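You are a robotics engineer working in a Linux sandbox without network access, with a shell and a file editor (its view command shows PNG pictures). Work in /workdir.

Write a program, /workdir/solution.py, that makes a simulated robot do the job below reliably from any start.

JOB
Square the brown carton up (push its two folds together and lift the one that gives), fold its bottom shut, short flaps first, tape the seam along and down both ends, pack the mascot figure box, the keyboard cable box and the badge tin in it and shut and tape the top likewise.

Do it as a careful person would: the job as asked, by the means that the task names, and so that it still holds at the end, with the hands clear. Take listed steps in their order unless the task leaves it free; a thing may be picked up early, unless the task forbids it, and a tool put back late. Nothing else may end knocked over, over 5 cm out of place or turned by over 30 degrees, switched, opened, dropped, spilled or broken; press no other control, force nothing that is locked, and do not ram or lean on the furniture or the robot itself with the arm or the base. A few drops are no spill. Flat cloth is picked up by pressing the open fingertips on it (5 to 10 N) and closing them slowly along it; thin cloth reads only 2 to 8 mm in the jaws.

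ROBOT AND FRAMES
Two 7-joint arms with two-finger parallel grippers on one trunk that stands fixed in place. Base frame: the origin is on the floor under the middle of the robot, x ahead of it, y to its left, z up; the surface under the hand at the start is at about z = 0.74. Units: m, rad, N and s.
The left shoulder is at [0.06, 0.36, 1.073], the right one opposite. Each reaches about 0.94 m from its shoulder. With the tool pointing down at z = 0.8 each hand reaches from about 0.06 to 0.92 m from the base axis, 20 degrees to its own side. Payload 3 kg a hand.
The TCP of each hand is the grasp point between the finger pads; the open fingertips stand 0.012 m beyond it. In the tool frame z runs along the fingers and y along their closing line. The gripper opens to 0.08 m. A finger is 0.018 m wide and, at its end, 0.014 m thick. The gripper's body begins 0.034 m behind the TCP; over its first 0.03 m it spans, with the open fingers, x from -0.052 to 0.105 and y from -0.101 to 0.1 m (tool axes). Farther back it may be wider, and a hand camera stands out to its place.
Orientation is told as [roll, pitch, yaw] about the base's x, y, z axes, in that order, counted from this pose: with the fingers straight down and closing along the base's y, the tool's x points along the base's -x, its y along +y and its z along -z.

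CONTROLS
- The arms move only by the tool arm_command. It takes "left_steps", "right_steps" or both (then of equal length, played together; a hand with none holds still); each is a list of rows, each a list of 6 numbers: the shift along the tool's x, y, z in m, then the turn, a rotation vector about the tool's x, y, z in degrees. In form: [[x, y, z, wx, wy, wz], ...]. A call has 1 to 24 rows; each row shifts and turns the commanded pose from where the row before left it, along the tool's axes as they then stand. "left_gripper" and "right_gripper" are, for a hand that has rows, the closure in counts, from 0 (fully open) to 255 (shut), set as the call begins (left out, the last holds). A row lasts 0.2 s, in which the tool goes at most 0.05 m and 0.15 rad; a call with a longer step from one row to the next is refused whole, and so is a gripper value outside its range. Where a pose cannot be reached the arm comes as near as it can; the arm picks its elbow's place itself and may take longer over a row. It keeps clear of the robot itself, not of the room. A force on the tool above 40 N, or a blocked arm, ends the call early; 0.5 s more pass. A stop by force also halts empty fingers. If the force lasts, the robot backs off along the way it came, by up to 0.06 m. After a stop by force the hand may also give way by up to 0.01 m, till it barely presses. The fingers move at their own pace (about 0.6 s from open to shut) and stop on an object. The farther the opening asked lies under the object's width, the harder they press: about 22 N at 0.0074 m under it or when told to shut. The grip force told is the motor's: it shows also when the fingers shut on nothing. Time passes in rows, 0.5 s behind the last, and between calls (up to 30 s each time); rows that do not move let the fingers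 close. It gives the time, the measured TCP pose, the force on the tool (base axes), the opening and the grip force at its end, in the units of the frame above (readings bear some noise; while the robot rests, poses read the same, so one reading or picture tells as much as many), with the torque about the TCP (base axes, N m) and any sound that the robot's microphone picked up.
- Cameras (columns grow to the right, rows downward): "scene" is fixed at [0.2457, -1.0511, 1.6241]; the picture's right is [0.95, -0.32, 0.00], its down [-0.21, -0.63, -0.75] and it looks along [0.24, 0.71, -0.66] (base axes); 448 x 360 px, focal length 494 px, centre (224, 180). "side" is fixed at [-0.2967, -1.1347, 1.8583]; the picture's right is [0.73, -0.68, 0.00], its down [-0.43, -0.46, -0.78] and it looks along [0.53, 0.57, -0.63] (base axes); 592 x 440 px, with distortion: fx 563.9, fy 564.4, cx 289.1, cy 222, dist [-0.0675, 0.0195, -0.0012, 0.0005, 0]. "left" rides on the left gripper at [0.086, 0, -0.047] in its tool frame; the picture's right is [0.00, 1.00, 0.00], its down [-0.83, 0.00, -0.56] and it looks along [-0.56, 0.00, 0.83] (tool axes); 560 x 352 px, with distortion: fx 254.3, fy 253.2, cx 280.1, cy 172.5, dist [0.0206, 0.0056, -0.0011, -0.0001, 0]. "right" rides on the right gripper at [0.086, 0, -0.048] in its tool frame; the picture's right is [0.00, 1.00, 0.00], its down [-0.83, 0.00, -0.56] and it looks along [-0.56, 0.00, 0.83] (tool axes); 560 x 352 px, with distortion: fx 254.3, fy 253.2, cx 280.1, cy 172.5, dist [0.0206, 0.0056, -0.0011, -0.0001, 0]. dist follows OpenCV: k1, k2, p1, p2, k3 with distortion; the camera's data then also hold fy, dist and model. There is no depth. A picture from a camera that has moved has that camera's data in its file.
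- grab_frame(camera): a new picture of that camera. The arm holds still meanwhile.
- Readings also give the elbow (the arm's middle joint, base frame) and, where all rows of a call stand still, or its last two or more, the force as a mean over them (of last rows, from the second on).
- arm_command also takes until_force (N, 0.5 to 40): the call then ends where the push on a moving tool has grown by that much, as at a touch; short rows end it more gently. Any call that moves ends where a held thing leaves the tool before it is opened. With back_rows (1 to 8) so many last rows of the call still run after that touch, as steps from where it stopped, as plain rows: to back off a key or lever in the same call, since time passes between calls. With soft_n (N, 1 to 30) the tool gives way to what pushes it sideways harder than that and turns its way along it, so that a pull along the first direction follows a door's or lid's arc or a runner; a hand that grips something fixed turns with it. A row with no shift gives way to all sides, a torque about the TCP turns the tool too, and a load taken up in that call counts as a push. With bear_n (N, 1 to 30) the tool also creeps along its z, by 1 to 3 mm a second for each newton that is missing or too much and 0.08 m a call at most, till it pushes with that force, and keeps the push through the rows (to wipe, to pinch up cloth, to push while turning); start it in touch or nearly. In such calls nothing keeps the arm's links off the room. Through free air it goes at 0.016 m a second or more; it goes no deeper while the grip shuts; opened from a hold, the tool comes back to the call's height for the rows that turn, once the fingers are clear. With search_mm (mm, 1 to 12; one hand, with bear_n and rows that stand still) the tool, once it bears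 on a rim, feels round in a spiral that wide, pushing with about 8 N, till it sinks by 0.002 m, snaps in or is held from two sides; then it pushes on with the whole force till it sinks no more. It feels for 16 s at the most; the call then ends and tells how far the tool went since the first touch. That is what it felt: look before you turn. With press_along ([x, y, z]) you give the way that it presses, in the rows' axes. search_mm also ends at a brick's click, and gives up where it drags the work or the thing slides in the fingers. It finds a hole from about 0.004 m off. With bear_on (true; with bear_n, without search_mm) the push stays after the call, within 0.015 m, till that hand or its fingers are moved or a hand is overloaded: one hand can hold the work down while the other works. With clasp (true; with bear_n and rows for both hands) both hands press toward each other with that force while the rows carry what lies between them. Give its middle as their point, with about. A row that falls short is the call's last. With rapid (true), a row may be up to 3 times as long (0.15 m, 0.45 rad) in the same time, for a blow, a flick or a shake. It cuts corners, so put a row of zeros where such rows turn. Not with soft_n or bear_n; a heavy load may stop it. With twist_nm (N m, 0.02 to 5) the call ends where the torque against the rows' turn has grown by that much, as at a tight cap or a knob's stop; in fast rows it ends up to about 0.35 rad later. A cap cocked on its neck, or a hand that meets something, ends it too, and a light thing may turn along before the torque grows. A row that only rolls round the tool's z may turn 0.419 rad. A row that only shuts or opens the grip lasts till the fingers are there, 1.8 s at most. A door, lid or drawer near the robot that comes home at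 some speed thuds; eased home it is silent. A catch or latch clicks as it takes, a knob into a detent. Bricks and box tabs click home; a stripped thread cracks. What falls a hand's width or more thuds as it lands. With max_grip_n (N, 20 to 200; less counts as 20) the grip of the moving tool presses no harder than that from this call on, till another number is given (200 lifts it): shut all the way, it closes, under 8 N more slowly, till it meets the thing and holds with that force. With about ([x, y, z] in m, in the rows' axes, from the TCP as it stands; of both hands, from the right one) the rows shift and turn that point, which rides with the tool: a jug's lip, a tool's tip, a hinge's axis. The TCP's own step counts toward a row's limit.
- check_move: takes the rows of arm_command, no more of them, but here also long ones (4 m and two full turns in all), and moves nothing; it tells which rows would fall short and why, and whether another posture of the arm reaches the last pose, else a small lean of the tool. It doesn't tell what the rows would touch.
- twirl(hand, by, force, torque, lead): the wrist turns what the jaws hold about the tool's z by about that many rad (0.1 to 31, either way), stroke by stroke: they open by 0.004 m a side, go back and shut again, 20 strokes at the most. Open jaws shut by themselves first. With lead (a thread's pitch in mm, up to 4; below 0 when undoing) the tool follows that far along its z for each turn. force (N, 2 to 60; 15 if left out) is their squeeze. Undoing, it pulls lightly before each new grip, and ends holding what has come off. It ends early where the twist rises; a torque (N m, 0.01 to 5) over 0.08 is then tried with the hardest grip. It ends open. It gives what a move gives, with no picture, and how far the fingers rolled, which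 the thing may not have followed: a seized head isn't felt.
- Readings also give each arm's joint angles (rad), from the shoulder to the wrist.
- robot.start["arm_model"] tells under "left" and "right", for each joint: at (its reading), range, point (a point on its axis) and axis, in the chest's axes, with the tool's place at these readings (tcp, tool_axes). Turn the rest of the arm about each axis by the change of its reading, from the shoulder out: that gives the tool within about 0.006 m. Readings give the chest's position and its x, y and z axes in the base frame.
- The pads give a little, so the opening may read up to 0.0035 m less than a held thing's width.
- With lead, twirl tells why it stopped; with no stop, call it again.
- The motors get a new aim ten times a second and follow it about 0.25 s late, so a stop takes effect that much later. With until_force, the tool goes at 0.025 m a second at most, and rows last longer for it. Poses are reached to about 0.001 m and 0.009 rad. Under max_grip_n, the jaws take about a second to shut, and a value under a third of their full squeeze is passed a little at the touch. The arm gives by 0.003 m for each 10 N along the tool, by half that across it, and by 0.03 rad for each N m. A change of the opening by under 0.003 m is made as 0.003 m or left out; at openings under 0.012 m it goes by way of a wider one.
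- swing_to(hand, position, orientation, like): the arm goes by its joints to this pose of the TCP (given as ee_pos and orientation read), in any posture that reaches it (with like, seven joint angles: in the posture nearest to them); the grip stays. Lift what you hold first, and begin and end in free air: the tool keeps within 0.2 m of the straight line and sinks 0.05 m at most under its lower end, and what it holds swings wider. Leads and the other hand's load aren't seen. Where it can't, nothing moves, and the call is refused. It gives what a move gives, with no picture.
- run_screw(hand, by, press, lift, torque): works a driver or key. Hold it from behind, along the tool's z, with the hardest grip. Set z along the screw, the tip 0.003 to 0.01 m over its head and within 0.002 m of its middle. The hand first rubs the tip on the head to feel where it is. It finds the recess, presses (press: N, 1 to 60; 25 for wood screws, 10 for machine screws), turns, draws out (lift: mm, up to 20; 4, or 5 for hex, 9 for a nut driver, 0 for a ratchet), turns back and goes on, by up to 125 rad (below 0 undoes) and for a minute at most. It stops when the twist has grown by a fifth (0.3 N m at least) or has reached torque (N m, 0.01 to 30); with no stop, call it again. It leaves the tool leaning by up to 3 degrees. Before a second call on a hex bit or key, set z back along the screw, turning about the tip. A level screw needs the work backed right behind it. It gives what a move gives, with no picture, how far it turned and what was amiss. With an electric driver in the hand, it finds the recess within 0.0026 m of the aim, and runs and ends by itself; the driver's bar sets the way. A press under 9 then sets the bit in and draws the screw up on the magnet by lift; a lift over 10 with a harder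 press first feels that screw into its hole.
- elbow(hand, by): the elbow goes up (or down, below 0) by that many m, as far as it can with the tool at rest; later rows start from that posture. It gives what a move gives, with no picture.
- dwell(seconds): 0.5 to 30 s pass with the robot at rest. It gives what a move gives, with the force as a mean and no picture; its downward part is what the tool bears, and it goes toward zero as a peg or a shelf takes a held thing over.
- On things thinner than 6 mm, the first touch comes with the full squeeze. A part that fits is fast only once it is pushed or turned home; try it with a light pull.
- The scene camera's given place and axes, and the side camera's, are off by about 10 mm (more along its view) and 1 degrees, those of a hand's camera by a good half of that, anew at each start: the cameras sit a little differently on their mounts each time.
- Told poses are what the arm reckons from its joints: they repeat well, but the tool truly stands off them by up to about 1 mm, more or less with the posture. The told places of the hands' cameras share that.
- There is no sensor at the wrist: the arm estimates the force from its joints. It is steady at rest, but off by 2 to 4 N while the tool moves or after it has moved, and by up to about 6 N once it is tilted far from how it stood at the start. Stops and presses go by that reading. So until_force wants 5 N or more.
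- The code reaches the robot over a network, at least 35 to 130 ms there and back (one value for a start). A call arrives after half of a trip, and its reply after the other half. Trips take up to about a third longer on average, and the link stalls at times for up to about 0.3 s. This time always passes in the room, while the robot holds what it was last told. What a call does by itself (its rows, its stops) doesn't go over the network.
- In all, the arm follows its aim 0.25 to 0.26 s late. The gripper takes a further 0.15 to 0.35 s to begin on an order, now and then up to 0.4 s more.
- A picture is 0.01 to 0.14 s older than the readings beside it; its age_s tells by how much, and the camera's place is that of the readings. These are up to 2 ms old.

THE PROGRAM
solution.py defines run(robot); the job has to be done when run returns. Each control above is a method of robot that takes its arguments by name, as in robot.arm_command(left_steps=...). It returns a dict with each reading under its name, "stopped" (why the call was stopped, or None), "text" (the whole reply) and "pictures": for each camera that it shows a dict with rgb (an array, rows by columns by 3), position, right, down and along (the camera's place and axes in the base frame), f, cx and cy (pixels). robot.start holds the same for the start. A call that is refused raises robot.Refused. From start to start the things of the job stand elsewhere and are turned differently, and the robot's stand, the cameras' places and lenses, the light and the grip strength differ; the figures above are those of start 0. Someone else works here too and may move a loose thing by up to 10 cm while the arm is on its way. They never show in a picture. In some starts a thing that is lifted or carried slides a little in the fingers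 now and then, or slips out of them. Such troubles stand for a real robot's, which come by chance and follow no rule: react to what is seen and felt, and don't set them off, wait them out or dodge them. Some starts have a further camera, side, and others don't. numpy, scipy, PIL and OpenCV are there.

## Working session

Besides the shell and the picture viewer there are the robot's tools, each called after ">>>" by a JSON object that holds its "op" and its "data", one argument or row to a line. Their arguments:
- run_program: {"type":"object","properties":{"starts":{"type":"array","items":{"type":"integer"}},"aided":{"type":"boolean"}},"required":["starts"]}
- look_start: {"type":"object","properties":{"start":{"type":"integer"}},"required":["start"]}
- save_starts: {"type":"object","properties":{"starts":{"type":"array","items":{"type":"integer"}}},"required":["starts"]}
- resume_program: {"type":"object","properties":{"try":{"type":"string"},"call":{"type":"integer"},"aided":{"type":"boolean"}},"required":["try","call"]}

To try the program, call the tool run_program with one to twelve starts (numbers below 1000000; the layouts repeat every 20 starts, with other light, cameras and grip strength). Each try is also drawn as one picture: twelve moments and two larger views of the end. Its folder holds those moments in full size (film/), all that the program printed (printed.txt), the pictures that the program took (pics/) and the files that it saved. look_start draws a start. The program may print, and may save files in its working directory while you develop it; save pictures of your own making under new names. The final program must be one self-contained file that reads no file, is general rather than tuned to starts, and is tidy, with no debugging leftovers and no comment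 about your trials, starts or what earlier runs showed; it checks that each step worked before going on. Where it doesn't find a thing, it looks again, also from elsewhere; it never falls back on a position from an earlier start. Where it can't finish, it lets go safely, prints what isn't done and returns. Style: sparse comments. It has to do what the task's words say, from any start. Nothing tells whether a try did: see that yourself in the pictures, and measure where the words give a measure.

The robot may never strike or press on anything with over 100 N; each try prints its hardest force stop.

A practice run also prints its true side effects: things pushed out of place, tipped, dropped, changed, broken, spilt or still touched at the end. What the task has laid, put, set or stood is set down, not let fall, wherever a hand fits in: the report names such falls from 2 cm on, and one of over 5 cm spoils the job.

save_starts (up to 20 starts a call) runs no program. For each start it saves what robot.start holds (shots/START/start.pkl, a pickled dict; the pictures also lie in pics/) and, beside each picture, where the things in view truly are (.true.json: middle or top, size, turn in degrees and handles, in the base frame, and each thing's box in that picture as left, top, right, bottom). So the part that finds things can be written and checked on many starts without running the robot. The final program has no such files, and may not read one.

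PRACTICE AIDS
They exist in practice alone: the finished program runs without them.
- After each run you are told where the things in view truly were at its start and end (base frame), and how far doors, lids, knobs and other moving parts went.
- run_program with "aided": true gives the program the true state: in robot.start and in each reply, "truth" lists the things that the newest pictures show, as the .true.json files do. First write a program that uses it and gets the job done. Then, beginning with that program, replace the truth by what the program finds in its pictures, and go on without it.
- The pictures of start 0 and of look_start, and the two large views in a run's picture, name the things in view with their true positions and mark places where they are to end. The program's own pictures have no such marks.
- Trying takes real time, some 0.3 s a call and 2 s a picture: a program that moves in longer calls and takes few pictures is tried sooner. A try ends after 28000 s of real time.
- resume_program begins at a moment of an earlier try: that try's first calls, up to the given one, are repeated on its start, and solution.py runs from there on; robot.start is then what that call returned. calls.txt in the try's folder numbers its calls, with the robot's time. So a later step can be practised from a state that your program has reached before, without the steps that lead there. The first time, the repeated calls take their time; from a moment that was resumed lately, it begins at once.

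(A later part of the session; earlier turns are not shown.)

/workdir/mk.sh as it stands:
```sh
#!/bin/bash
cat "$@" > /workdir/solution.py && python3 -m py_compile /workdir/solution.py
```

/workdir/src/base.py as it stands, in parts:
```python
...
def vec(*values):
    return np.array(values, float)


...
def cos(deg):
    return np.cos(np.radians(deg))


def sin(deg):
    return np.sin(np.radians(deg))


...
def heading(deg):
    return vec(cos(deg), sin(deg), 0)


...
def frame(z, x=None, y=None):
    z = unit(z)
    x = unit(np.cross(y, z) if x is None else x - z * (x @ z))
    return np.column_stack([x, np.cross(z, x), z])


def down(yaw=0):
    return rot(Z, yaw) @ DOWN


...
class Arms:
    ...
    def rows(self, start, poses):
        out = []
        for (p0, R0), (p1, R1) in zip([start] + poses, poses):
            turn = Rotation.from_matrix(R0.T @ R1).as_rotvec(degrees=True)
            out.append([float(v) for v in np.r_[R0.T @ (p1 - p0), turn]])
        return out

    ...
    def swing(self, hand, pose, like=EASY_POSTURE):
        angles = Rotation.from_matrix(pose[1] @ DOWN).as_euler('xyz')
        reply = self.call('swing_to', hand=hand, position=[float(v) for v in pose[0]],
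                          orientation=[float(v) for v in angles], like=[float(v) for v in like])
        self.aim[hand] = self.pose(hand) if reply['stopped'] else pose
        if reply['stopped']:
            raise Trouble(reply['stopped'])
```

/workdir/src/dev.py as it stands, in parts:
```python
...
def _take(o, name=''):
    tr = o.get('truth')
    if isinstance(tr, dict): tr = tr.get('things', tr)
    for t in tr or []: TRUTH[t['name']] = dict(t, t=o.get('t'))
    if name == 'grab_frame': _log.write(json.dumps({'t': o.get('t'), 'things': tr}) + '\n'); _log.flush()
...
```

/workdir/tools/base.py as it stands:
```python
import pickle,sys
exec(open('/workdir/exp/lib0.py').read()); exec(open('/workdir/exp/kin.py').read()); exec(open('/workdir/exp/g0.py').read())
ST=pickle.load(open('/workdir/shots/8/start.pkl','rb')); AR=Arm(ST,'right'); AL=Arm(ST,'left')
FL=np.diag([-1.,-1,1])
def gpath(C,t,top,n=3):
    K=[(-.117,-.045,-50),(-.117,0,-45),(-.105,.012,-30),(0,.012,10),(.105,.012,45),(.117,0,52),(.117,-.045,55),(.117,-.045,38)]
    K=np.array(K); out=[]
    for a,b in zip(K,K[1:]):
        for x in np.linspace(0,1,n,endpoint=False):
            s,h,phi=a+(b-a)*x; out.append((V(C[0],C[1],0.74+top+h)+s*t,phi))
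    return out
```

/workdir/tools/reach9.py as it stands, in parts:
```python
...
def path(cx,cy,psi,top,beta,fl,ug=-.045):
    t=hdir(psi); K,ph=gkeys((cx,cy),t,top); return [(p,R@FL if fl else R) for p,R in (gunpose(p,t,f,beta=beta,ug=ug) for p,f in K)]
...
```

>>> {"op": "run_program", "data": {
  "starts": [12,13,14,15,16,17,18,19],
  "aided": true
}}

```text
start 12: the program ran to its end; ended at 12 s after 16 calls; force stops 0; side effects: none; picture: runs/049_start12/film.png
truly, at the start (base frame, m): brown carton middle [0.419, -0.16, 0.742], turned -94.0 degrees; mascot figure box middle [0.502, 0.095, 0.767], turned -73.0 degrees; brown carton inside top [0.374, -0.157, 0.818], turned -94.0 degrees; keyboard cable box middle [0.409, 0.074, 0.762], turned -77.0 degrees; badge tin middle [0.316, 0.053, 0.761], turned -77.0 degrees; brown carton back top flap middle [0.498, -0.315, 0.751], turned to 0.0 degrees (shut 90.0, open 0.0); brown carton right top flap middle [0.492, -0.345, 0.744], turned to -0.0 degrees (shut 90.0, open 0.0); brown carton back wall middle [0.409, -0.309, 0.751], turned to 178.0 degrees (shut 90.0, open 0.0); field recorder middle [0.78, 0.185, 0.77], turned -90.0 degrees; brown carton right wall middle [0.407, -0.34, 0.744], turned to 2.0 degrees (shut 90.0, open 0.0); blue lead middle [0.634, 0.295, 0.743]; brown carton front top flap middle [0.507, -0.165, 0.742], turned to 0.0 degrees (shut 90.0, open 0.0); brown carton back bottom flap middle [0.32, -0.304, 0.751], turned to 0.0 degrees (shut 90.0, open 0.0); brown carton left top flap middle [0.505, -0.135, 0.748], turned to 0.0 degrees (shut 90.0, open 0.0); purple lead middle [0.555, 0.295, 0.743]; brown carton right bottom flap middle [0.322, -0.334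, 0.744], turned to -0.0 degrees (shut 90.0, open 0.0)
truly, at the end (base frame, m): brown carton middle [0.419, -0.16, 0.742], turned -94.0 degrees; mascot figure box middle [0.502, 0.095, 0.767], turned -73.0 degrees; brown carton inside top [0.374, -0.157, 0.818], turned -94.0 degrees; keyboard cable box middle [0.409, 0.074, 0.762], turned -77.0 degrees; badge tin middle [0.316, 0.053, 0.761], turned -77.0 degrees; red tape gun middle [0.43, -0.527, 0.769], turned 8.0 degrees; purple lead middle [0.555, 0.295, 0.743]; blue lead middle [0.634, 0.295, 0.743]; purple t-shirt middle [0.663, -0.711, 0.784], its own corners (two of the hem, then the upper outer ends) [[0.655, -0.618, 0.743], [0.681, -0.722, 0.742], [0.534, -0.631, 0.752], [0.722, -0.643, 0.741]], the middle of its top edge [0.631, -0.822, 0.745], 12% lying open; headphone amp middle [0.78, 0.315, 0.777], turned -90.0 degrees; purple plug middle [0.576, 0.435, 0.745], turned 0.0 degrees; blue plug middle [0.614, 0.445, 0.747], turned 0.0 degrees; purple plug middle [0.534, 0.435, 0.745], turned 0.0 degrees; blue plug middle [0.656, 0.445, 0.747], turned 0.0 degrees; field recorder middle [0.78, 0.185, 0.77], turned -90.0 degrees
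truly, parts that move: brown carton back top flap turns from 90 (shut) to 0 (open) degrees: 0 at the start, 0 to 0 on the way, 0 at the end; brown carton right top flap turns from 90 (shut) to 0 (open) degrees: -0 at the start, -0 to -0 on the way, -0 at the end; brown carton back wall turns from 90 (shut) to 0 (open) degrees: 178 at the start, 178 to 178 on the way, 178 at the end; brown carton right wall turns from 90 (shut) to 0 (open) degrees: 2 at the start, 2 to 2 on the way, 2 at the end; brown carton front top flap turns from 90 (shut) to 0 (open) degrees: 0 at the start, 0 to 0 on the way, 0 at the end; brown carton back bottom flap turns from 90 (shut) to 0 (open) degrees: 0 at the start, 0 to 0 on the way, 0 at the end; brown carton left top flap turns from 90 (shut) to 0 (open) degrees: 0 at the start, 0 to 0 on the way, 0 at the end; brown carton right bottom flap turns from 90 (shut) to 0 (open) degrees: -0 at the start, -0 to -0 on the way, -0 at the end

start 13: the program ran to its end; ended at 13 s after 16 calls; force stops 0; side effects: none; picture: runs/049_start13/film.png
truly, at the start (base frame, m): brown carton middle [0.551, -0.074, 0.742], turned -97.0 degrees; mascot figure box middle [0.48, 0.305, 0.767], turned 4.0 degrees; brown carton inside top [0.507, -0.068, 0.818], turned -97.0 degrees; keyboard cable box middle [0.481, 0.21, 0.762], turned 0.0 degrees; badge tin middle [0.481, 0.115, 0.761], turned 0.0 degrees; prize board middle [0.481, 0.21, 0.743], turned 0.0 degrees; brown carton back top flap middle [0.622, -0.233, 0.751], turned to 0.0 degrees (shut 90.0, open 0.0); brown carton back wall middle [0.534, -0.222, 0.751], turned to 178.0 degrees (shut 90.0, open 0.0); brown carton right wall middle [0.531, -0.253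, 0.744], turned to 2.0 degrees (shut 90.0, open 0.0); brown carton back bottom flap middle [0.446, -0.212, 0.751], turned to 0.0 degrees (shut 90.0, open 0.0); brown carton front top flap middle [0.64, -0.084, 0.742], turned to 0.0 degrees (shut 90.0, open 0.0); brown carton right bottom flap middle [0.446, -0.243, 0.744], turned to -0.0 degrees (shut 90.0, open 0.0); brown carton left top flap middle [0.639, -0.053, 0.748], turned to 0.0 degrees (shut 90.0, open 0.0); brown carton left wall middle [0.555, -0.044, 0.748], turned to 2.0 degrees (shut 90.0, open 0.0); purple lead middle [0.655, 0.395, 0.743]; red tape gun middle [0.547, -0.426, 0.769], turned 9.0 degrees
truly, at the end (base frame, m): brown carton middle [0.551, -0.074, 0.742], turned -97.0 degrees; mascot figure box middle [0.48, 0.305, 0.767], turned 4.0 degrees; brown carton inside top [0.507, -0.068, 0.818], turned -97.0 degrees; keyboard cable box middle [0.481, 0.21, 0.762], turned 0.0 degrees; badge tin middle [0.481, 0.115, 0.761], turned 0.0 degrees; red tape gun middle [0.547, -0.426, 0.769], turned 9.0 degrees; purple t-shirt middle [0.763, -0.611, 0.784], its own corners (two of the hem, then the upper outer ends) [[0.755, -0.518, 0.743], [0.781, -0.622, 0.742], [0.634, -0.531, 0.752], [0.822, -0.543, 0.741]], the middle of its top edge [0.731, -0.722, 0.745], 12% lying open; purple lead middle [0.655, 0.395, 0.743]; prize board middle [0.481, 0.21, 0.743], turned 0.0 degrees; blue lead middle [0.734, 0.395, 0.743]
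truly, parts that move: brown carton back top flap turns from 90 (shut) to 0 (open) degrees: 0 at the start, 0 to 0 on the way, 0 at the end; brown carton back wall turns from 90 (shut) to 0 (open) degrees: 178 at the start, 178 to 178 on the way, 178 at the end; brown carton right wall turns from 90 (shut) to 0 (open) degrees: 2 at the start, 2 to 2 on the way, 2 at the end; brown carton back bottom flap turns from 90 (shut) to 0 (open) degrees: 0 at the start, 0 to 0 on the way, 0 at the end; brown carton front top flap turns from 90 (shut) to 0 (open) degrees: 0 at the start, 0 to 0 on the way, 0 at the end; brown carton right bottom flap turns from 90 (shut) to 0 (open) degrees: -0 at the start, -0 to -0 on the way, -0 at the end; brown carton left top flap turns from 90 (shut) to 0 (open) degrees: 0 at the start, 0 to 0 on the way, 0 at the end; brown carton left wall turns from 90 (shut) to 0 (open) degrees: 2 at the start, 2 to 2 on the way, 2 at the end

start 14: the program ran to its end; ended at 12 s after 16 calls; force stops 0; side effects: none; picture: runs/049_start14/film.png
truly, at the start (base frame, m): brown carton middle [0.549, -0.143, 0.742], turned -102.0 degrees; mascot figure box middle [0.664, 0.101, 0.767], turned -98.0 degrees; brown carton inside top [0.506, -0.134, 0.818], turned -102.0 degrees; keyboard cable box middle [0.571, 0.12, 0.762], turned -102.0 degrees; badge tin middle [0.478, 0.139, 0.761], turned -102.0 degrees; brown carton back wall middle [0.519, -0.29, 0.751], turned to 178.0 degrees (shut 90.0, open 0.0); brown carton back bottom flap middle [0.432, -0.272, 0.751], turned to 0.0 degrees (shut 90.0, open 0.0); brown carton right wall middle [0.512, -0.32, 0.744], turned to 2.0 degrees (shut 90.0, open 0.0); brown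 carton right bottom flap middle [0.429, -0.302, 0.744], turned to -0.0 degrees (shut 90.0, open 0.0); prize board middle [0.571, 0.12, 0.743], turned -102.0 degrees; brown carton back top flap middle [0.606, -0.308, 0.751], turned to 0.0 degrees (shut 90.0, open 0.0); brown carton right top flap middle [0.596, -0.337, 0.744], turned to -0.0 degrees (shut 90.0, open 0.0); brown carton front bottom flap middle [0.463, -0.125, 0.742], turned to 0.0 degrees (shut 90.0, open 0.0); brown carton left wall middle [0.556, -0.114, 0.748], turned to 2.0 degrees (shut 90.0, open 0.0); brown carton left bottom flap middle [0.473, -0.096, 0.748], turned to 0.0 degrees (shut 90.0, open 0.0); brown carton front top flap middle [0.636, -0.161, 0.742], turned to 0.0 degrees (shut 90.0, open 0.0)
truly, at the end (base frame, m): brown carton middle [0.549, -0.143, 0.742], turned -102.0 degrees; mascot figure box middle [0.664, 0.101, 0.767], turned -98.0 degrees; brown carton inside top [0.506, -0.134, 0.818], turned -102.0 degrees; keyboard cable box middle [0.571, 0.12, 0.762], turned -102.0 degrees; badge tin middle [0.478, 0.139, 0.761], turned -102.0 degrees; red tape gun middle [0.616, -0.475, 0.769], turned 7.0 degrees; purple lead middle [0.705, 0.345, 0.743]; prize board middle [0.571, 0.12, 0.743], turned -102.0 degrees; brown carton right top flap middle [0.596, -0.337, 0.744], turned to -0.0 degrees (shut 90.0, open 0.0); purple t-shirt middle [0.813, -0.661, 0.784], its own corners (two of the hem, then the upper outer ends) [[0.805, -0.568, 0.743], [0.831, -0.672, 0.742], [0.684, -0.581, 0.752], [0.872, -0.593, 0.741]], the middle of its top edge [0.781, -0.772, 0.745], 12% lying open
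truly, parts that move: brown carton back wall turns from 90 (shut) to 0 (open) degrees: 178 at the start, 178 to 178 on the way, 178 at the end; brown carton back bottom flap turns from 90 (shut) to 0 (open) degrees: 0 at the start, 0 to 0 on the way, 0 at the end; brown carton right wall turns from 90 (shut) to 0 (open) degrees: 2 at the start, 2 to 2 on the way, 2 at the end; brown carton right bottom flap turns from 90 (shut) to 0 (open) degrees: -0 at the start, -0 to -0 on the way, -0 at the end; brown carton back top flap turns from 90 (shut) to 0 (open) degrees: 0 at the start, 0 to 0 on the way, 0 at the end; brown carton right top flap turns from 90 (shut) to 0 (open) degrees: -0 at the start, -0 to -0 on the way, -0 at the end; brown carton front bottom flap turns from 90 (shut) to 0 (open) degrees: 0 at the start, 0 to 0 on the way, 0 at the end; brown carton left wall turns from 90 (shut) to 0 (open) degrees: 2 at the start, 2 to 2 on the way, 2 at the end

start 15: the program ran to its end; ended at 12 s after 16 calls; force stops 0; side effects: none; picture: runs/049_start15/film.png
truly, at the start (base frame, m): brown carton middle [0.398, -0.161, 0.742], turned -6.0 degrees; mascot figure box middle [0.406, 0.229, 0.767], turned 11.0 degrees; brown carton inside top [0.393, -0.206, 0.818], turned -6.0 degrees; keyboard cable box middle [0.419, 0.135, 0.762], turned 7.0 degrees; badge tin middle [0.431, 0.04, 0.761], turned 7.0 degrees; red tape gun middle [0.43, -0.49, 0.769], turned -1.0 degrees; field recorder middle [0.78, 0.185, 0.77], turned -90.0 degrees; blue lead middle [0.634, 0.295, 0.743]; brown carton back bottom flap middle [0.538, -0.266, 0.751], turned to 0.0 degrees (shut 90.0, open 0.0); purple lead middle [0.555, 0.295, 0.743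]; headphone amp middle [0.78, 0.315, 0.777], turned -90.0 degrees; prize board middle [0.419, 0.135, 0.743], turned 7.0 degrees; brown carton front bottom flap middle [0.389, -0.25, 0.742], turned to 0.0 degrees (shut 90.0, open 0.0); carton leaflet middle [0.776, -0.274, 0.873], turned -106.0 degrees; brown carton back wall middle [0.547, -0.178, 0.751], turned to 178.0 degrees (shut 90.0, open 0.0); brown carton left bottom flap middle [0.359, -0.243, 0.748], turned to 0.0 degrees (shut 90.0, open 0.0)
truly, at the end (base frame, m): mascot figure box middle [0.406, 0.229, 0.767], turned 11.0 degrees; brown carton inside top [0.393, -0.206, 0.818], turned -6.0 degrees; keyboard cable box middle [0.419, 0.135, 0.762], turned 7.0 degrees; badge tin middle [0.431, 0.04, 0.761], turned 7.0 degrees; red tape gun middle [0.43, -0.49, 0.769], turned -1.0 degrees; purple lead middle [0.555, 0.295, 0.743]; blue lead middle [0.634, 0.295, 0.743]; purple t-shirt middle [0.663, -0.711, 0.784], its own corners (two of the hem, then the upper outer ends) [[0.655, -0.618, 0.743], [0.681, -0.722, 0.742], [0.534, -0.631, 0.752], [0.722, -0.643, 0.741]], the middle of its top edge [0.631, -0.822, 0.745], 12% lying open; headphone amp middle [0.78, 0.315, 0.777], turned -90.0 degrees; purple plug middle [0.576, 0.435, 0.745], turned 0.0 degrees; blue plug middle [0.614, 0.445, 0.747], turned 0.0 degrees; purple plug middle [0.534, 0.435, 0.745], turned 0.0 degrees; blue plug middle [0.656, 0.445, 0.747], turned 0.0 degrees; field recorder middle [0.78, 0.185, 0.77], turned -90.0 degrees
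truly, parts that move: brown carton back bottom flap turns from 90 (shut) to 0 (open) degrees: 0 at the start, 0 to 0 on the way, 0 at the end; brown carton front bottom flap turns from 90 (shut) to 0 (open) degrees: 0 at the start, 0 to 0 on the way, 0 at the end; brown carton back wall turns from 90 (shut) to 0 (open) degrees: 178 at the start, 178 to 178 on the way, 178 at the end; brown carton left bottom flap turns from 90 (shut) to 0 (open) degrees: 0 at the start, 0 to 0 on the way, 0 at the end; brown carton back top flap turns from 90 (shut) to 0 (open) degrees: 0 at the start, 0 to 0 on the way, 0 at the end; brown carton front top flap turns from 90 (shut) to 0 (open) degrees: 0 at the start, 0 to 0 on the way, 0 at the end; brown carton left top flap turns from 90 (shut) to 0 (open) degrees: 0 at the start, 0 to 0 on the way, 0 at the end

start 16: the program ran to its end; ended at 12 s after 16 calls; force stops 0; side effects: none; picture: runs/049_start16/film.png
truly, at the start (base frame, m): brown carton middle [0.485, -0.023, 0.742], turned -76.0 degrees; mascot figure box middle [0.478, 0.212, 0.767], turned 87.0 degrees; brown carton inside top [0.442, -0.034, 0.818], turned -76.0 degrees; keyboard cable box middle [0.572, 0.202, 0.762], turned 84.0 degrees; badge tin middle [0.667, 0.191, 0.761], turned 84.0 degrees; prize board middle [0.572, 0.202, 0.743], turned 84.0 degrees; carton leaflet middle [0.842, -0.131, 0.873], turned -77.0 degrees; brown carton back top flap middle [0.607, -0.148, 0.751], turned to 0.0 degrees (shut 90.0, open 0.0); brown carton right top flap middle [0.61, -0.179, 0.744], turned to -0.0 degrees (shut 90.0, open 0.0); purple lead middle [0.605, 0.445, 0.743]; brown carton back wall middle [0.52, -0.169,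 0.751], turned to 178.0 degrees (shut 90.0, open 0.0); blue lead middle [0.684, 0.445, 0.743]; red tape gun middle [0.484, -0.36, 0.769], turned 15.0 degrees; brown carton front top flap middle [0.572, -0.003, 0.742], turned to 0.0 degrees (shut 90.0, open 0.0); brown carton back bottom flap middle [0.434, -0.19, 0.751], turned to 0.0 degrees (shut 90.0, open 0.0); brown carton right bottom flap middle [0.445, -0.218, 0.744], turned to -0.0 degrees (shut 90.0, open 0.0)
truly, at the end (base frame, m): brown carton middle [0.485, -0.023, 0.742], turned -76.0 degrees; mascot figure box middle [0.478, 0.212, 0.767], turned 87.0 degrees; brown carton inside top [0.442, -0.034, 0.818], turned -76.0 degrees; keyboard cable box middle [0.572, 0.202, 0.762], turned 84.0 degrees; badge tin middle [0.667, 0.191, 0.761], turned 84.0 degrees; purple t-shirt middle [0.713, -0.561, 0.784], its own corners (two of the hem, then the upper outer ends) [[0.705, -0.468, 0.743], [0.731, -0.572, 0.742], [0.584, -0.481, 0.752], [0.772, -0.493, 0.741]], the middle of its top edge [0.681, -0.672, 0.745], 12% lying open; prize board middle [0.572, 0.202, 0.743], turned 84.0 degrees; red tape gun middle [0.484, -0.36, 0.769], turned 15.0 degrees; purple lead middle [0.605, 0.445, 0.743]; blue lead middle [0.684, 0.445, 0.743]
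truly, parts that move: brown carton back top flap turns from 90 (shut) to 0 (open) degrees: 0 at the start, 0 to 0 on the way, 0 at the end; brown carton right top flap turns from 90 (shut) to 0 (open) degrees: -0 at the start, -0 to -0 on the way, -0 at the end; brown carton back wall turns from 90 (shut) to 0 (open) degrees: 178 at the start, 178 to 178 on the way, 178 at the end; brown carton front top flap turns from 90 (shut) to 0 (open) degrees: 0 at the start, 0 to 0 on the way, 0 at the end; brown carton back bottom flap turns from 90 (shut) to 0 (open) degrees: 0 at the start, 0 to 0 on the way, 0 at the end; brown carton right bottom flap turns from 90 (shut) to 0 (open) degrees: -0 at the start, -0 to -0 on the way, -0 at the end; brown carton left wall turns from 90 (shut) to 0 (open) degrees: 2 at the start, 2 to 2 on the way, 2 at the end; brown carton left bottom flap turns from 90 (shut) to 0 (open) degrees: 0 at the start, 0 to 0 on the way, 0 at the end

start 17: the program ran to its end; ended at 11 s after 16 calls; force stops 0; side effects: none; picture: runs/049_start17/film.png
truly, at the start (base frame, m): brown carton middle [0.491, -0.141, 0.742], turned -92.0 degrees; mascot figure box middle [0.542, 0.049, 0.767], turned -176.0 degrees; brown carton inside top [0.446, -0.139, 0.818], turned -92.0 degrees; keyboard cable box middle [0.541, 0.144, 0.762], turned -179.0 degrees; badge tin middle [0.54, 0.239, 0.761], turned -179.0 degrees; brown carton back wall middle [0.486, -0.291, 0.751], turned to 178.0 degrees (shut 90.0, open 0.0); brown carton back top flap middle [0.575, -0.293, 0.751], turned to 0.0 degrees (shut 90.0, open 0.0); brown carton right wall middle [0.485, -0.321, 0.744], turned to 2.0 degrees (shut 90.0, open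 0.0); brown carton back bottom flap middle [0.397, -0.288, 0.751], turned to 0.0 degrees (shut 90.0, open 0.0); brown carton front top flap middle [0.579, -0.143, 0.742], turned to 0.0 degrees (shut 90.0, open 0.0); prize board middle [0.541, 0.144, 0.743], turned -179.0 degrees; brown carton left wall middle [0.492, -0.111, 0.748], turned to 2.0 degrees (shut 90.0, open 0.0); brown carton left top flap middle [0.576, -0.113, 0.748], turned to 0.0 degrees (shut 90.0, open 0.0); brown carton front bottom flap middle [0.402, -0.138, 0.742], turned to 0.0 degrees (shut 90.0, open 0.0); brown carton left bottom flap middle [0.407, -0.108, 0.748], turned to 0.0 degrees (shut 90.0, open 0.0); purple lead middle [0.655, 0.345, 0.743]
truly, at the end (base frame, m): brown carton middle [0.491, -0.141, 0.742], turned -92.0 degrees; mascot figure box middle [0.542, 0.049, 0.767], turned -176.0 degrees; brown carton inside top [0.446, -0.139, 0.818], turned -92.0 degrees; keyboard cable box middle [0.541, 0.144, 0.762], turned -179.0 degrees; badge tin middle [0.54, 0.239, 0.761], turned -179.0 degrees; red tape gun middle [0.554, -0.497, 0.769], turned 1.0 degrees; purple lead middle [0.655, 0.345, 0.743]; purple t-shirt middle [0.763, -0.662, 0.784], its own corners (two of the hem, then the upper outer ends) [[0.755, -0.568, 0.743], [0.781, -0.672, 0.742], [0.634, -0.581, 0.752], [0.822, -0.593, 0.741]], the middle of its top edge [0.731, -0.772, 0.745], 12% lying open; prize board middle [0.541, 0.144, 0.743], turned -179.0 degrees; blue lead middle [0.734, 0.345, 0.743]; purple plug middle [0.634, 0.484, 0.745], turned 0.0 degrees; brown carton right top flap middle [0.57, -0.323, 0.744], turned to -0.0 degrees (shut 90.0, open 0.0)
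truly, parts that move: brown carton back wall turns from 90 (shut) to 0 (open) degrees: 178 at the start, 178 to 178 on the way, 178 at the end; brown carton back top flap turns from 90 (shut) to 0 (open) degrees: 0 at the start, 0 to 0 on the way, 0 at the end; brown carton right wall turns from 90 (shut) to 0 (open) degrees: 2 at the start, 2 to 2 on the way, 2 at the end; brown carton back bottom flap turns from 90 (shut) to 0 (open) degrees: 0 at the start, 0 to 0 on the way, 0 at the end; brown carton front top flap turns from 90 (shut) to 0 (open) degrees: 0 at the start, 0 to 0 on the way, 0 at the end; brown carton left wall turns from 90 (shut) to 0 (open) degrees: 2 at the start, 2 to 2 on the way, 2 at the end; brown carton left top flap turns from 90 (shut) to 0 (open) degrees: 0 at the start, 0 to 0 on the way, 0 at the end; brown carton front bottom flap turns from 90 (shut) to 0 (open) degrees: 0 at the start, 0 to 0 on the way, 0 at the end

start 18: the program ran to its end; ended at 13 s after 16 calls; force stops 0; side effects: none; picture: runs/049_start18/film.png
truly, at the start (base frame, m): brown carton middle [0.466, -0.07, 0.742], turned -83.0 degrees; mascot figure box middle [0.488, 0.126, 0.767], turned -170.0 degrees; brown carton inside top [0.421, -0.076, 0.818], turned -83.0 degrees; keyboard cable box middle [0.478, 0.221, 0.762], turned -174.0 degrees; badge tin middle [0.468, 0.315, 0.761], turned -174.0 degrees; purple lead middle [0.655, 0.395, 0.743]; prize board middle [0.478, 0.221, 0.743], turned -174.0 degrees; brown carton back wall middle [0.484, -0.219, 0.751], turned to 178.0 degrees (shut 90.0, open 0.0); brown carton back top flap middle [0.572, -0.208, 0.751], turned to 0.0 degrees (shut 90.0, open 0.0); blue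 lead middle [0.734, 0.395, 0.743]; brown carton right wall middle [0.488, -0.249, 0.744], turned to 2.0 degrees (shut 90.0, open 0.0); brown carton right top flap middle [0.572, -0.239, 0.744], turned to -0.0 degrees (shut 90.0, open 0.0); brown carton back bottom flap middle [0.396, -0.23, 0.751], turned to 0.0 degrees (shut 90.0, open 0.0); brown carton left wall middle [0.462, -0.041, 0.748], turned to 2.0 degrees (shut 90.0, open 0.0); brown carton front top flap middle [0.554, -0.059, 0.742], turned to 0.0 degrees (shut 90.0, open 0.0); brown carton right bottom flap middle [0.404, -0.26, 0.744], turned to -0.0 degrees (shut 90.0, open 0.0)
truly, at the end (base frame, m): brown carton middle [0.466, -0.07, 0.742], turned -83.0 degrees; mascot figure box middle [0.488, 0.126, 0.767], turned -170.0 degrees; brown carton inside top [0.421, -0.076, 0.818], turned -83.0 degrees; keyboard cable box middle [0.478, 0.221, 0.762], turned -174.0 degrees; badge tin middle [0.468, 0.315, 0.761], turned -174.0 degrees; red tape gun middle [0.529, -0.403, 0.769], turned 8.0 degrees; purple t-shirt middle [0.763, -0.612, 0.784], its own corners (two of the hem, then the upper outer ends) [[0.755, -0.518, 0.743], [0.781, -0.622, 0.742], [0.634, -0.531, 0.752], [0.822, -0.543, 0.741]], the middle of its top edge [0.731, -0.722, 0.745], 12% lying open; prize board middle [0.478, 0.221, 0.743], turned -174.0 degrees; purple lead middle [0.655, 0.395, 0.743]; blue lead middle [0.734, 0.395, 0.743]
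truly, parts that move: brown carton back wall turns from 90 (shut) to 0 (open) degrees: 178 at the start, 178 to 178 on the way, 178 at the end; brown carton back top flap turns from 90 (shut) to 0 (open) degrees: 0 at the start, 0 to 0 on the way, 0 at the end; brown carton right wall turns from 90 (shut) to 0 (open) degrees: 2 at the start, 2 to 2 on the way, 2 at the end; brown carton right top flap turns from 90 (shut) to 0 (open) degrees: -0 at the start, -0 to -0 on the way, -0 at the end; brown carton back bottom flap turns from 90 (shut) to 0 (open) degrees: 0 at the start, 0 to 0 on the way, 0 at the end; brown carton left wall turns from 90 (shut) to 0 (open) degrees: 2 at the start, 2 to 2 on the way, 2 at the end; brown carton front top flap turns from 90 (shut) to 0 (open) degrees: 0 at the start, 0 to 0 on the way, 0 at the end; brown carton right bottom flap turns from 90 (shut) to 0 (open) degrees: -0 at the start, -0 to -0 on the way, -0 at the end

start 19: the program ran to its end; ended at 14 s after 16 calls; force stops 0; side effects: none; picture: runs/049_start19/film.png
truly, at the start (base frame, m): brown carton middle [0.477, -0.087, 0.742], turned -90.0 degrees; mascot figure box middle [0.513, 0.292, 0.767], turned -17.0 degrees; brown carton inside top [0.433, -0.086, 0.818], turned -90.0 degrees; keyboard cable box middle [0.479, 0.203, 0.762], turned -21.0 degrees; badge tin middle [0.445, 0.114, 0.761], turned -21.0 degrees; prize board middle [0.479, 0.203, 0.743], turned -21.0 degrees; brown carton back wall middle [0.477, -0.236, 0.751], turned to 178.0 degrees (shut 90.0, open 0.0); brown carton back top flap middle [0.566, -0.237, 0.751], turned to 0.0 degrees (shut 90.0, open 0.0); brown carton right wall middle [0.477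, -0.267, 0.744], turned to 2.0 degrees (shut 90.0, open 0.0); brown carton back bottom flap middle [0.388, -0.236, 0.751], turned to 0.0 degrees (shut 90.0, open 0.0); brown carton right bottom flap middle [0.392, -0.266, 0.744], turned to -0.0 degrees (shut 90.0, open 0.0); brown carton left wall middle [0.477, -0.056, 0.748], turned to 2.0 degrees (shut 90.0, open 0.0); brown carton front top flap middle [0.566, -0.087, 0.742], turned to 0.0 degrees (shut 90.0, open 0.0); brown carton left top flap middle [0.562, -0.057, 0.748], turned to 0.0 degrees (shut 90.0, open 0.0); brown carton front bottom flap middle [0.389, -0.086, 0.742], turned to 0.0 degrees (shut 90.0, open 0.0); purple lead middle [0.655, 0.345, 0.743]
truly, at the end (base frame, m): brown carton middle [0.477, -0.087, 0.742], turned -90.0 degrees; mascot figure box middle [0.513, 0.292, 0.767], turned -17.0 degrees; brown carton inside top [0.433, -0.086, 0.818], turned -90.0 degrees; keyboard cable box middle [0.479, 0.203, 0.762], turned -21.0 degrees; badge tin middle [0.445, 0.114, 0.761], turned -21.0 degrees; red tape gun middle [0.533, -0.457, 0.769], turned 10.0 degrees; purple lead middle [0.655, 0.345, 0.743]; prize board middle [0.479, 0.203, 0.743], turned -21.0 degrees; purple t-shirt middle [0.763, -0.661, 0.784], its own corners (two of the hem, then the upper outer ends) [[0.755, -0.568, 0.743], [0.781, -0.672, 0.742], [0.634, -0.581, 0.752], [0.822, -0.593, 0.741]], the middle of its top edge [0.731, -0.772, 0.745], 12% lying open; blue lead middle [0.734, 0.345, 0.743]; purple plug middle [0.634, 0.485, 0.745], turned 0.0 degrees
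truly, parts that move: brown carton back wall turns from 90 (shut) to 0 (open) degrees: 178 at the start, 178 to 178 on the way, 178 at the end; brown carton back top flap turns from 90 (shut) to 0 (open) degrees: 0 at the start, 0 to 0 on the way, 0 at the end; brown carton right wall turns from 90 (shut) to 0 (open) degrees: 2 at the start, 2 to 2 on the way, 2 at the end; brown carton back bottom flap turns from 90 (shut) to 0 (open) degrees: 0 at the start, 0 to 0 on the way, 0 at the end; brown carton right bottom flap turns from 90 (shut) to 0 (open) degrees: -0 at the start, -0 to -0 on the way, -0 at the end; brown carton left wall turns from 90 (shut) to 0 (open) degrees: 2 at the start, 2 to 2 on the way, 2 at the end; brown carton front top flap turns from 90 (shut) to 0 (open) degrees: 0 at the start, 0 to 0 on the way, 0 at the end; brown carton left top flap turns from 90 (shut) to 0 (open) degrees: 0 at the start, 0 to 0 on the way, 0 at the end
```

```bash
cd /workdir
cat > tools/lay.py <<'E'
import json,glob,sys,numpy as np
sys.path.insert(0,'tools')
from PIL import Image,ImageDraw
import map as M0
def folder(s): return glob.glob(f'runs/04[789]_start{s}')[0]
def things(s):
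    T=M0.things(s)
    for l in open(folder(s)+'/truth.jsonl'):
        for t in json.loads(l)['things'] or []: T[t['name']]=t
    return T
def edge(s): return round(things(s)['purple lead']['centre'][0]-0.305,3)
if __name__=='__main__':
  for s in range(20):
    T=things(s); t=T['brown carton inside']; a=np.radians(t['yaw']);A=np.array([np.cos(a),np.sin(a)]);B=np.array([-A[1],A[0]]);c=np.array(t['top'][:2])+.045*B+.075*A
    g=T['red tape gun']; b=T['keyboard cable box']; l=T.get('carton leaflet'); y0=T['purple lead']['centre'][1]-.345; e=edge(s)
    o=np.array([e,y0])
    f=lambda p:'(%4.0f,%4.0f)'%tuple((np.array(p[:2])-o)*1000)
    print(f"{s:2d} edge {e:.2f} y0 {y0:5.2f} flat {f(c)} {t['yaw']:5.0f} gun {f(g['centre'])} {g['yaw']:3.0f} board {f(b['centre'])} {b['yaw']:5.0f}", f"leaf {f(l['centre'])} {l['yaw']:.0f} {l['size']}" if l else '')
E
python3 tools/lay.py
```

```text
 0 edge 0.35 y0 -0.05 flat ( 165,-200)   -90 gun ( 185,-475)  10 board ( 111, 150)   170 
 1 edge 0.40 y0  0.05 flat ( 124,-163)  -106 gun ( 216,-461)  13 board ( 304, 146)    91 
 2 edge 0.25 y0  0.05 flat ( 165,-200)   -90 gun ( 184,-459)  17 board ( 166,  82)    84 leaf ( 537,-198) -80 [0.42, 0.193, 0.265]
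 3 edge 0.35 y0  0.00 flat ( 170,-186)   -69 gun ( 206,-464)   6 board ( 164, 120)   -88 
 4 edge 0.25 y0  0.00 flat ( 163,-191)   -87 gun ( 180,-448)   7 board ( 167, 137)   -87 leaf ( 504,-210) -92 [0.42, 0.193, 0.265]
 5 edge 0.25 y0  0.00 flat ( 179,-209)  -101 gun ( 220,-485)   4 board ( 126, 168)  -162 leaf ( 515,-214) -87 [0.42, 0.193, 0.265]
 6 edge 0.40 y0 -0.05 flat ( 134,-206)  -114 gun ( 209,-474)   9 board ( 240, 118)   -94 
 7 edge 0.30 y0 -0.10 flat ( 227,-174)   -78 gun ( 225,-441)  18 board ( 188, 136)   -94 
 8 edge 0.30 y0  0.00 flat ( 129,-192)   -76 gun ( 213,-494)   0 board ( 273, 130)   -84 leaf ( 505,-258) -87 [0.42, 0.193, 0.265]
 9 edge 0.30 y0 -0.05 flat ( 129,-207)  -105 gun ( 226,-475)   4 board ( 194, 115)   -91 
10 edge 0.35 y0  0.10 flat ( 132,-200)  -104 gun ( 210,-475)  10 board ( 143, 181)    12 
11 edge 0.40 y0  0.05 flat ( 207,-159)   -32 gun ( 166,-464)  11 board ( 202, 123)   -96 
12 edge 0.25 y0 -0.05 flat ( 164,-185)   -94 gun ( 180,-477)   8 board ( 159, 124)   -77 leaf ( 528,-203) -73 [0.42, 0.193, 0.265]
13 edge 0.35 y0  0.05 flat ( 193,-198)   -97 gun ( 197,-476)   9 board ( 131, 160)     0 
14 edge 0.40 y0  0.00 flat ( 134,-217)  -102 gun ( 216,-475)   7 board ( 171, 120)  -102 
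15 edge 0.25 y0 -0.05 flat ( 222,-119)    -6 gun ( 180,-440)  -1 board ( 169, 185)     7 leaf ( 526,-224) -106 [0.42, 0.193, 0.265]
16 edge 0.30 y0  0.10 flat ( 204,-196)   -76 gun ( 184,-460)  15 board ( 272, 102)    84 leaf ( 542,-231) -77 [0.42, 0.193, 0.265]
17 edge 0.35 y0  0.00 flat ( 138,-216)   -92 gun ( 204,-497)   1 board ( 191, 144)  -179 
18 edge 0.35 y0  0.05 flat ( 125,-195)   -83 gun ( 179,-453)   8 board ( 128, 171)  -174 leaf ( 480,-311) -86 [0.42, 0.193, 0.265]
19 edge 0.35 y0  0.00 flat ( 128,-161)   -90 gun ( 183,-457)  10 board ( 129, 203)   -21 
```

```bash
cd /workdir && cat tools/clear.py | head -50; cat > exp/r1.py <<'E'
def gunpose(roller,t,phi,ug=-0.052,beta=-16):
    u=-cos(phi)*Z-sin(phi)*t; v=sin(phi)*Z-cos(phi)*t; w=np.cross(u,v)
    return roller+(ug-0.1415)*u+0.033*v, frame(-w*cos(beta)+u*sin(beta),y=v)
def run(robot):
    import re
    A = Arms(robot); _take(robot.start)
    A.swing('left',(vec(.45,.45,1.15),down(-60)))
    A.swing('right',(vec(.5,-.4,1.15),down(0)))
    def gp(C,psi,s,h,f): t=heading(psi); return gunpose(C+s*t+h*Z,t,f)
    A.swing('right',gp(vec(.56,-.16,.919),70,-.15,.07,-10),like=[-1.04,-1.0,1.24,2.8,-2.55,.75,.7])
    K=[(-.15,0,-25),(-.135,-.05,-45),(-.117,0,-45),(-.105,.01,-30),(-.07,.01,-15),(0,.01,0),(.095,.01,30),(.117,0,54),(.117,-.07,54),(.117,-.07,36),(.16,-.07,36)]
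    seen=set()
    for psi in (52,60,68,76,84,92):
        print('psi',psi)
        for cx in (.46,.48,.50,.52,.56,.60):
            out=[]
            for cy in (-.22,-.18,-.14,-.10,-.06,-.02):
                r=''
                for top in (.919,.845):
                    o=robot.check_move(right_steps=A.rows(A.aim['right'],[gp(vec(cx,cy,top),psi,*k) for k in K]))
                    k=[x for x in o if 'fall short' in x]
                    if not k: r+='..'
                    else:
                        s=str(o[k[0]]); m=re.search(r'\d+',s); r+='0123456789abc'[int(m.group())]+('B' if 'body' in s or 'itself' in s else 'j')
                        key=re.sub(r'[\d.]+','#',s)[:80]
                        if key not in seen and len(seen)<4: seen.add(key); open('why.txt','a').write(s+'\n')
                out.append(r)
            print(' ',cx,*out)
E
./mk.sh src/base.py src/dev.py exp/r1.py
```

```text
exec(open('/workdir/tools/base.py').read())
def chain(A,Q):
    n=len(Q); R=np.tile(np.eye(3),(n,1,1)); t=np.zeros((n,3)); P=[];W=[]
    for i in range(7):
        p=R@A.pt[i]+t; P.append(p); W.append(R@A.ax[i]); R=R@spin(A.ax[i],Q[:,i]-A.at[i]); t=p-R@A.pt[i]
    return P,W,R@A.tcp+t,R@A.R
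HS=np.array([[0,y,-.065,.036] for y in(-.07,-.035,0,.035,.07)]+[[.09,0,-.058,.024],[0,0,-.005,.02]])
def spheres(A,Q):
    P,W,p,R=chain(A,Q); S,U,E,Wr,F=P[1],P[2],P[3],P[5],P[6]; z=R[:,:,2]; out=[]
    add=lambda c,r:out.append(np.c_[c,np.full(len(c),r)])
    for k in(-1,1): add(S+k*.06*W[1],.065)
    for x in(.35,.6,.8): add(S+x*(U-S),.062)
    for k in(-1,0,1): add(E+k*.055*W[3],.06)
    for x in(.29,.22): add(Wr-x*W[4],.06)
    for x in(.15,.08): add(Wr-x*W[4]+.04*W[5],.045)
    add(Wr+.06*W[5],.058); add(Wr,.056)
    for x in(.245,.2,.16,.125): add(p-x*z,.047)
    for h in HS: add(p+R@h[:3],h[3])
    return np.stack(out,1)
def gap(A,B): return (np.linalg.norm(A[:,:,None,:3]-B[None,None,:,:3],axis=3)-A[:,:,None,3]-B[None,None,:,3]).min((1,2))
def body(A,Sp):
    s=A.pt[1]; B=np.array([[s[0],s[1],z,r] for z,r in((1.07,.075),(.98,.065),(.9,.075),(.82,.1))]+[[-.15,0,z,.05] for z in np.arange(.8,1.3,.08)])
    return gap(Sp[:,11:],B)
def room(Sp,foot,y0=-.5,y1=.06):
    x,y,z,r=Sp.transpose(2,0,1); tab=np.where(x>.1,z-r-.74,1)[:,:-7].min(1)
    u=np.clip(((x-foot)*.34+(z-.74)*.94),0,.28); dy=np.maximum(0,np.maximum(y0-y,y-y1))
    return np.minimum(tab,(np.sqrt((x-foot-.34*u)**2+(z-.74-.94*u)**2+dy**2)-r).min(1))
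def best(A,poses,foot,others=None,jump=.5,flt=None):
    """max-min score; 0.1 rad of joint margin counts as 20 mm"""
    Qs=[];back=[];parts=[]
    for k,(p,R) in enumerate(poses):
        q=A.postures(p,R,n=120)
        if flt is not None and len(q): q=q[flt(q)]
        if not len(q): return -1+k/len(poses),None,None
        Sp=spheres(A,q); c=[A.margin(q).min(1)*.2,body(A,Sp),room(Sp,foot)]
        c.append(gap(Sp,others[k]) if others is not None and others[k] is not None else np.ones(len(q)))
        c=np.array(c); m=c.min(0); parts.append(c)
        if k==0: score=m
        else:
            D=np.abs(q[:,None]-Qs[-1][None]).max(2); cc=np.where(D<jump,score[None]-.0005*D,-9); back.append(cc.argmax(1)); score=np.minimum(cc.max(1),m)
        if score.max()<-1: return -1+k/len(poses),None,None
        Qs.append(q)
    i=score.argmax(); b=score[i]; idx=[i]
    for bk in back[::-1]: i=bk[i]; idx.append(i)
    idx=idx[::-1]; return b,np.array([q[i] for q,i in zip(Qs,idx)]),np.array([c[:,i] for c,i in zip(parts,idx)])
def natural(A,p,R,foot=2):
    q=A.postures(p,R,n=120); Sp=spheres(A,q); sc=np.minimum(np.minimum(A.margin(q).min(1)*.2,body(A,Sp)),room(Sp,foot))
    return q,Sp,sc
def gkeys(C,t,top):
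    K=np.array([(-.135,-.05,-45),(-.117,-.05,-45),(-.117,0,-45),(-.105,.01,-30),(-.07,.01,-15),(0,.01,0),(.095,.01,30),(.117,0,54),(.117,-.07,54),(.117,-.07,36)]); out=[];ph=[]
```

>>> {"op": "run_program", "data": {
  "starts": [12],
  "aided": true
}}

```text
start 12: the program ran to its end; ended at 56 s after 435 calls; force stops 0; side effects: none; picture: runs/050_start12/film.png
truly, at the start (base frame, m): brown carton middle [0.419, -0.16, 0.742], turned -94.0 degrees; mascot figure box middle [0.502, 0.095, 0.767], turned -73.0 degrees; brown carton inside top [0.374, -0.157, 0.818], turned -94.0 degrees; keyboard cable box middle [0.409, 0.074, 0.762], turned -77.0 degrees; badge tin middle [0.316, 0.053, 0.761], turned -77.0 degrees; brown carton back top flap middle [0.498, -0.315, 0.751], turned to 0.0 degrees (shut 90.0, open 0.0); brown carton right top flap middle [0.492, -0.345, 0.744], turned to -0.0 degrees (shut 90.0, open 0.0); brown carton back wall middle [0.409, -0.309, 0.751], turned to 178.0 degrees (shut 90.0, open 0.0); field recorder middle [0.78, 0.185, 0.77], turned -90.0 degrees; brown carton right wall middle [0.407, -0.34, 0.744], turned to 2.0 degrees (shut 90.0, open 0.0); blue lead middle [0.634, 0.295, 0.743]; brown carton front top flap middle [0.507, -0.165, 0.742], turned to 0.0 degrees (shut 90.0, open 0.0); brown carton back bottom flap middle [0.32, -0.304, 0.751], turned to 0.0 degrees (shut 90.0, open 0.0); brown carton left top flap middle [0.505, -0.135, 0.748], turned to 0.0 degrees (shut 90.0, open 0.0); purple lead middle [0.555, 0.295, 0.743]; brown carton right bottom flap middle [0.322, -0.334, 0.744], turned to -0.0 degrees (shut 90.0, open 0.0)
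truly, at the end (base frame, m): brown carton middle [0.419, -0.16, 0.742], turned -94.0 degrees; mascot figure box middle [0.502, 0.095, 0.767], turned -73.0 degrees; brown carton inside top [0.374, -0.157, 0.818], turned -94.0 degrees; keyboard cable box middle [0.409, 0.074, 0.762], turned -77.0 degrees; badge tin middle [0.316, 0.053, 0.761], turned -77.0 degrees; purple plug middle [0.534, 0.435, 0.745], turned 0.0 degrees; purple plug middle [0.576, 0.435, 0.745], turned 0.0 degrees; brown carton back top flap middle [0.498, -0.315, 0.751], turned to 0.0 degrees (shut 90.0, open 0.0); brown carton right top flap middle [0.492, -0.345, 0.744], turned to -0.0 degrees (shut 90.0, open 0.0); brown carton back wall middle [0.409, -0.309, 0.751], turned to 178.0 degrees (shut 90.0, open 0.0); yellow plug middle [0.534, 0.583, 0.746], turned -180.0 degrees; blue plug middle [0.614, 0.445, 0.747], turned 0.0 degrees; red tape gun middle [0.43, -0.527, 0.769], turned 8.0 degrees; brown carton right wall middle [0.407, -0.34, 0.744], turned to 2.0 degrees (shut 90.0, open 0.0); yellow plug middle [0.576, 0.583, 0.746], turned -180.0 degrees; purple lead middle [0.555, 0.295, 0.743]
truly, parts that move: brown carton back top flap turns from 90 (shut) to 0 (open) degrees: 0 at the start, 0 to 0 on the way, 0 at the end; brown carton right top flap turns from 90 (shut) to 0 (open) degrees: -0 at the start, -0 to -0 on the way, -0 at the end; brown carton back wall turns from 90 (shut) to 0 (open) degrees: 178 at the start, 178 to 178 on the way, 178 at the end; brown carton right wall turns from 90 (shut) to 0 (open) degrees: 2 at the start, 2 to 2 on the way, 2 at the end; brown carton front top flap turns from 90 (shut) to 0 (open) degrees: 0 at the start, 0 to 0 on the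 way, 0 at the end; brown carton back bottom flap turns from 90 (shut) to 0 (open) degrees: 0 at the start, 0 to 0 on the way, 0 at the end; brown carton left top flap turns from 90 (shut) to 0 (open) degrees: 0 at the start, 0 to 0 on the way, 0 at the end; brown carton right bottom flap turns from 90 (shut) to 0 (open) degrees: -0 at the start, -0 to -0 on the way, -0 at the end
psi 52
  0.46 1B1B 1B1B 1B1B 1B1B 1B1B 1B1B
  0.48 1B1B 1B1B 1B1B 1B1B 1B1B 1B1B
  0.5 1B1B 1B1B 1B1B 1B1B 1B1B 1B1B
  0.52 1B1B 1B1B 1B1B 1B1B 1B1B ....
  0.56 1B1B 1B1B 1B1B .... .... ....
  0.6 .... .... .... .... .... 8j8j
psi 60
  0.46 1B1B 1B1B 1B1B 1B1B 1B1B 1B1B
  0.48 1B1B 1B1B 1B1B 1B1B 1B1B 1B1B
  0.5 1B1B 1B1B 1B1B 1B1B 1B1B 1B1B
  0.52 1B1B 1B1B 1B1B 1B1B 1B1B ....
  0.56 2B1B 1B1B 1B1B .... .... ....
  0.6 .... .... .... .... .... ....
psi 68
  0.46 1B1B 1B1B 1B1B 1B1B 1B1B 1B1B
  0.48 1B1B 1B1B 1B1B 1B1B 1B1B 1B1B
  0.5 1B1B 1B1B 1B1B 1B1B 1B1B 1B1B
  0.52 1B1B 1B1B 1B1B 1B1B 1B1B ....
  0.56 .... 2B.. .... .... .... ....
  0.6 .... .... .... .... .... ....
psi 76
  0.46 1B1B 1B1B 1B1B 1B1B 1B1B 1B1B
  0.48 1B1B 1B1B 1B1B 1B1B 1B1B 1B1B
  0.5 2B1B 2B1B 1B1B 2B1B 1B1B 2B..
  0.52 2B1B 2B1B 2B1B 2B1B .... ....
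  0.56 .... .... .... .... .... ....
  0.6 .... .... .... .... .... ....
psi 84
  0.46 1j1B 1B1B 1B1B 1B1B 1B1B 2B1B
  0.48 2B1B 2B1B 2B1B 2B1B 2B1B 2B..
  0.5 .... ..1B 2B1B 2B1B .... ....
  0.52 .... .... .... .... .... ....
  0.56 .... .... .... .... .... ....
  0.6 .... .... .... .... .... ....
psi 92
  0.46 7B1B 2B1B 2B1B 2B1B 2B1B ....
  0.48 .... .... .... .... .... ....
  0.5 .... .... .... .... .... ....
  0.52 .... .... .... .... .... ....
  0.56 .... .... .... .... .... ....
  0.6 .... .... .... .... .... ....
```

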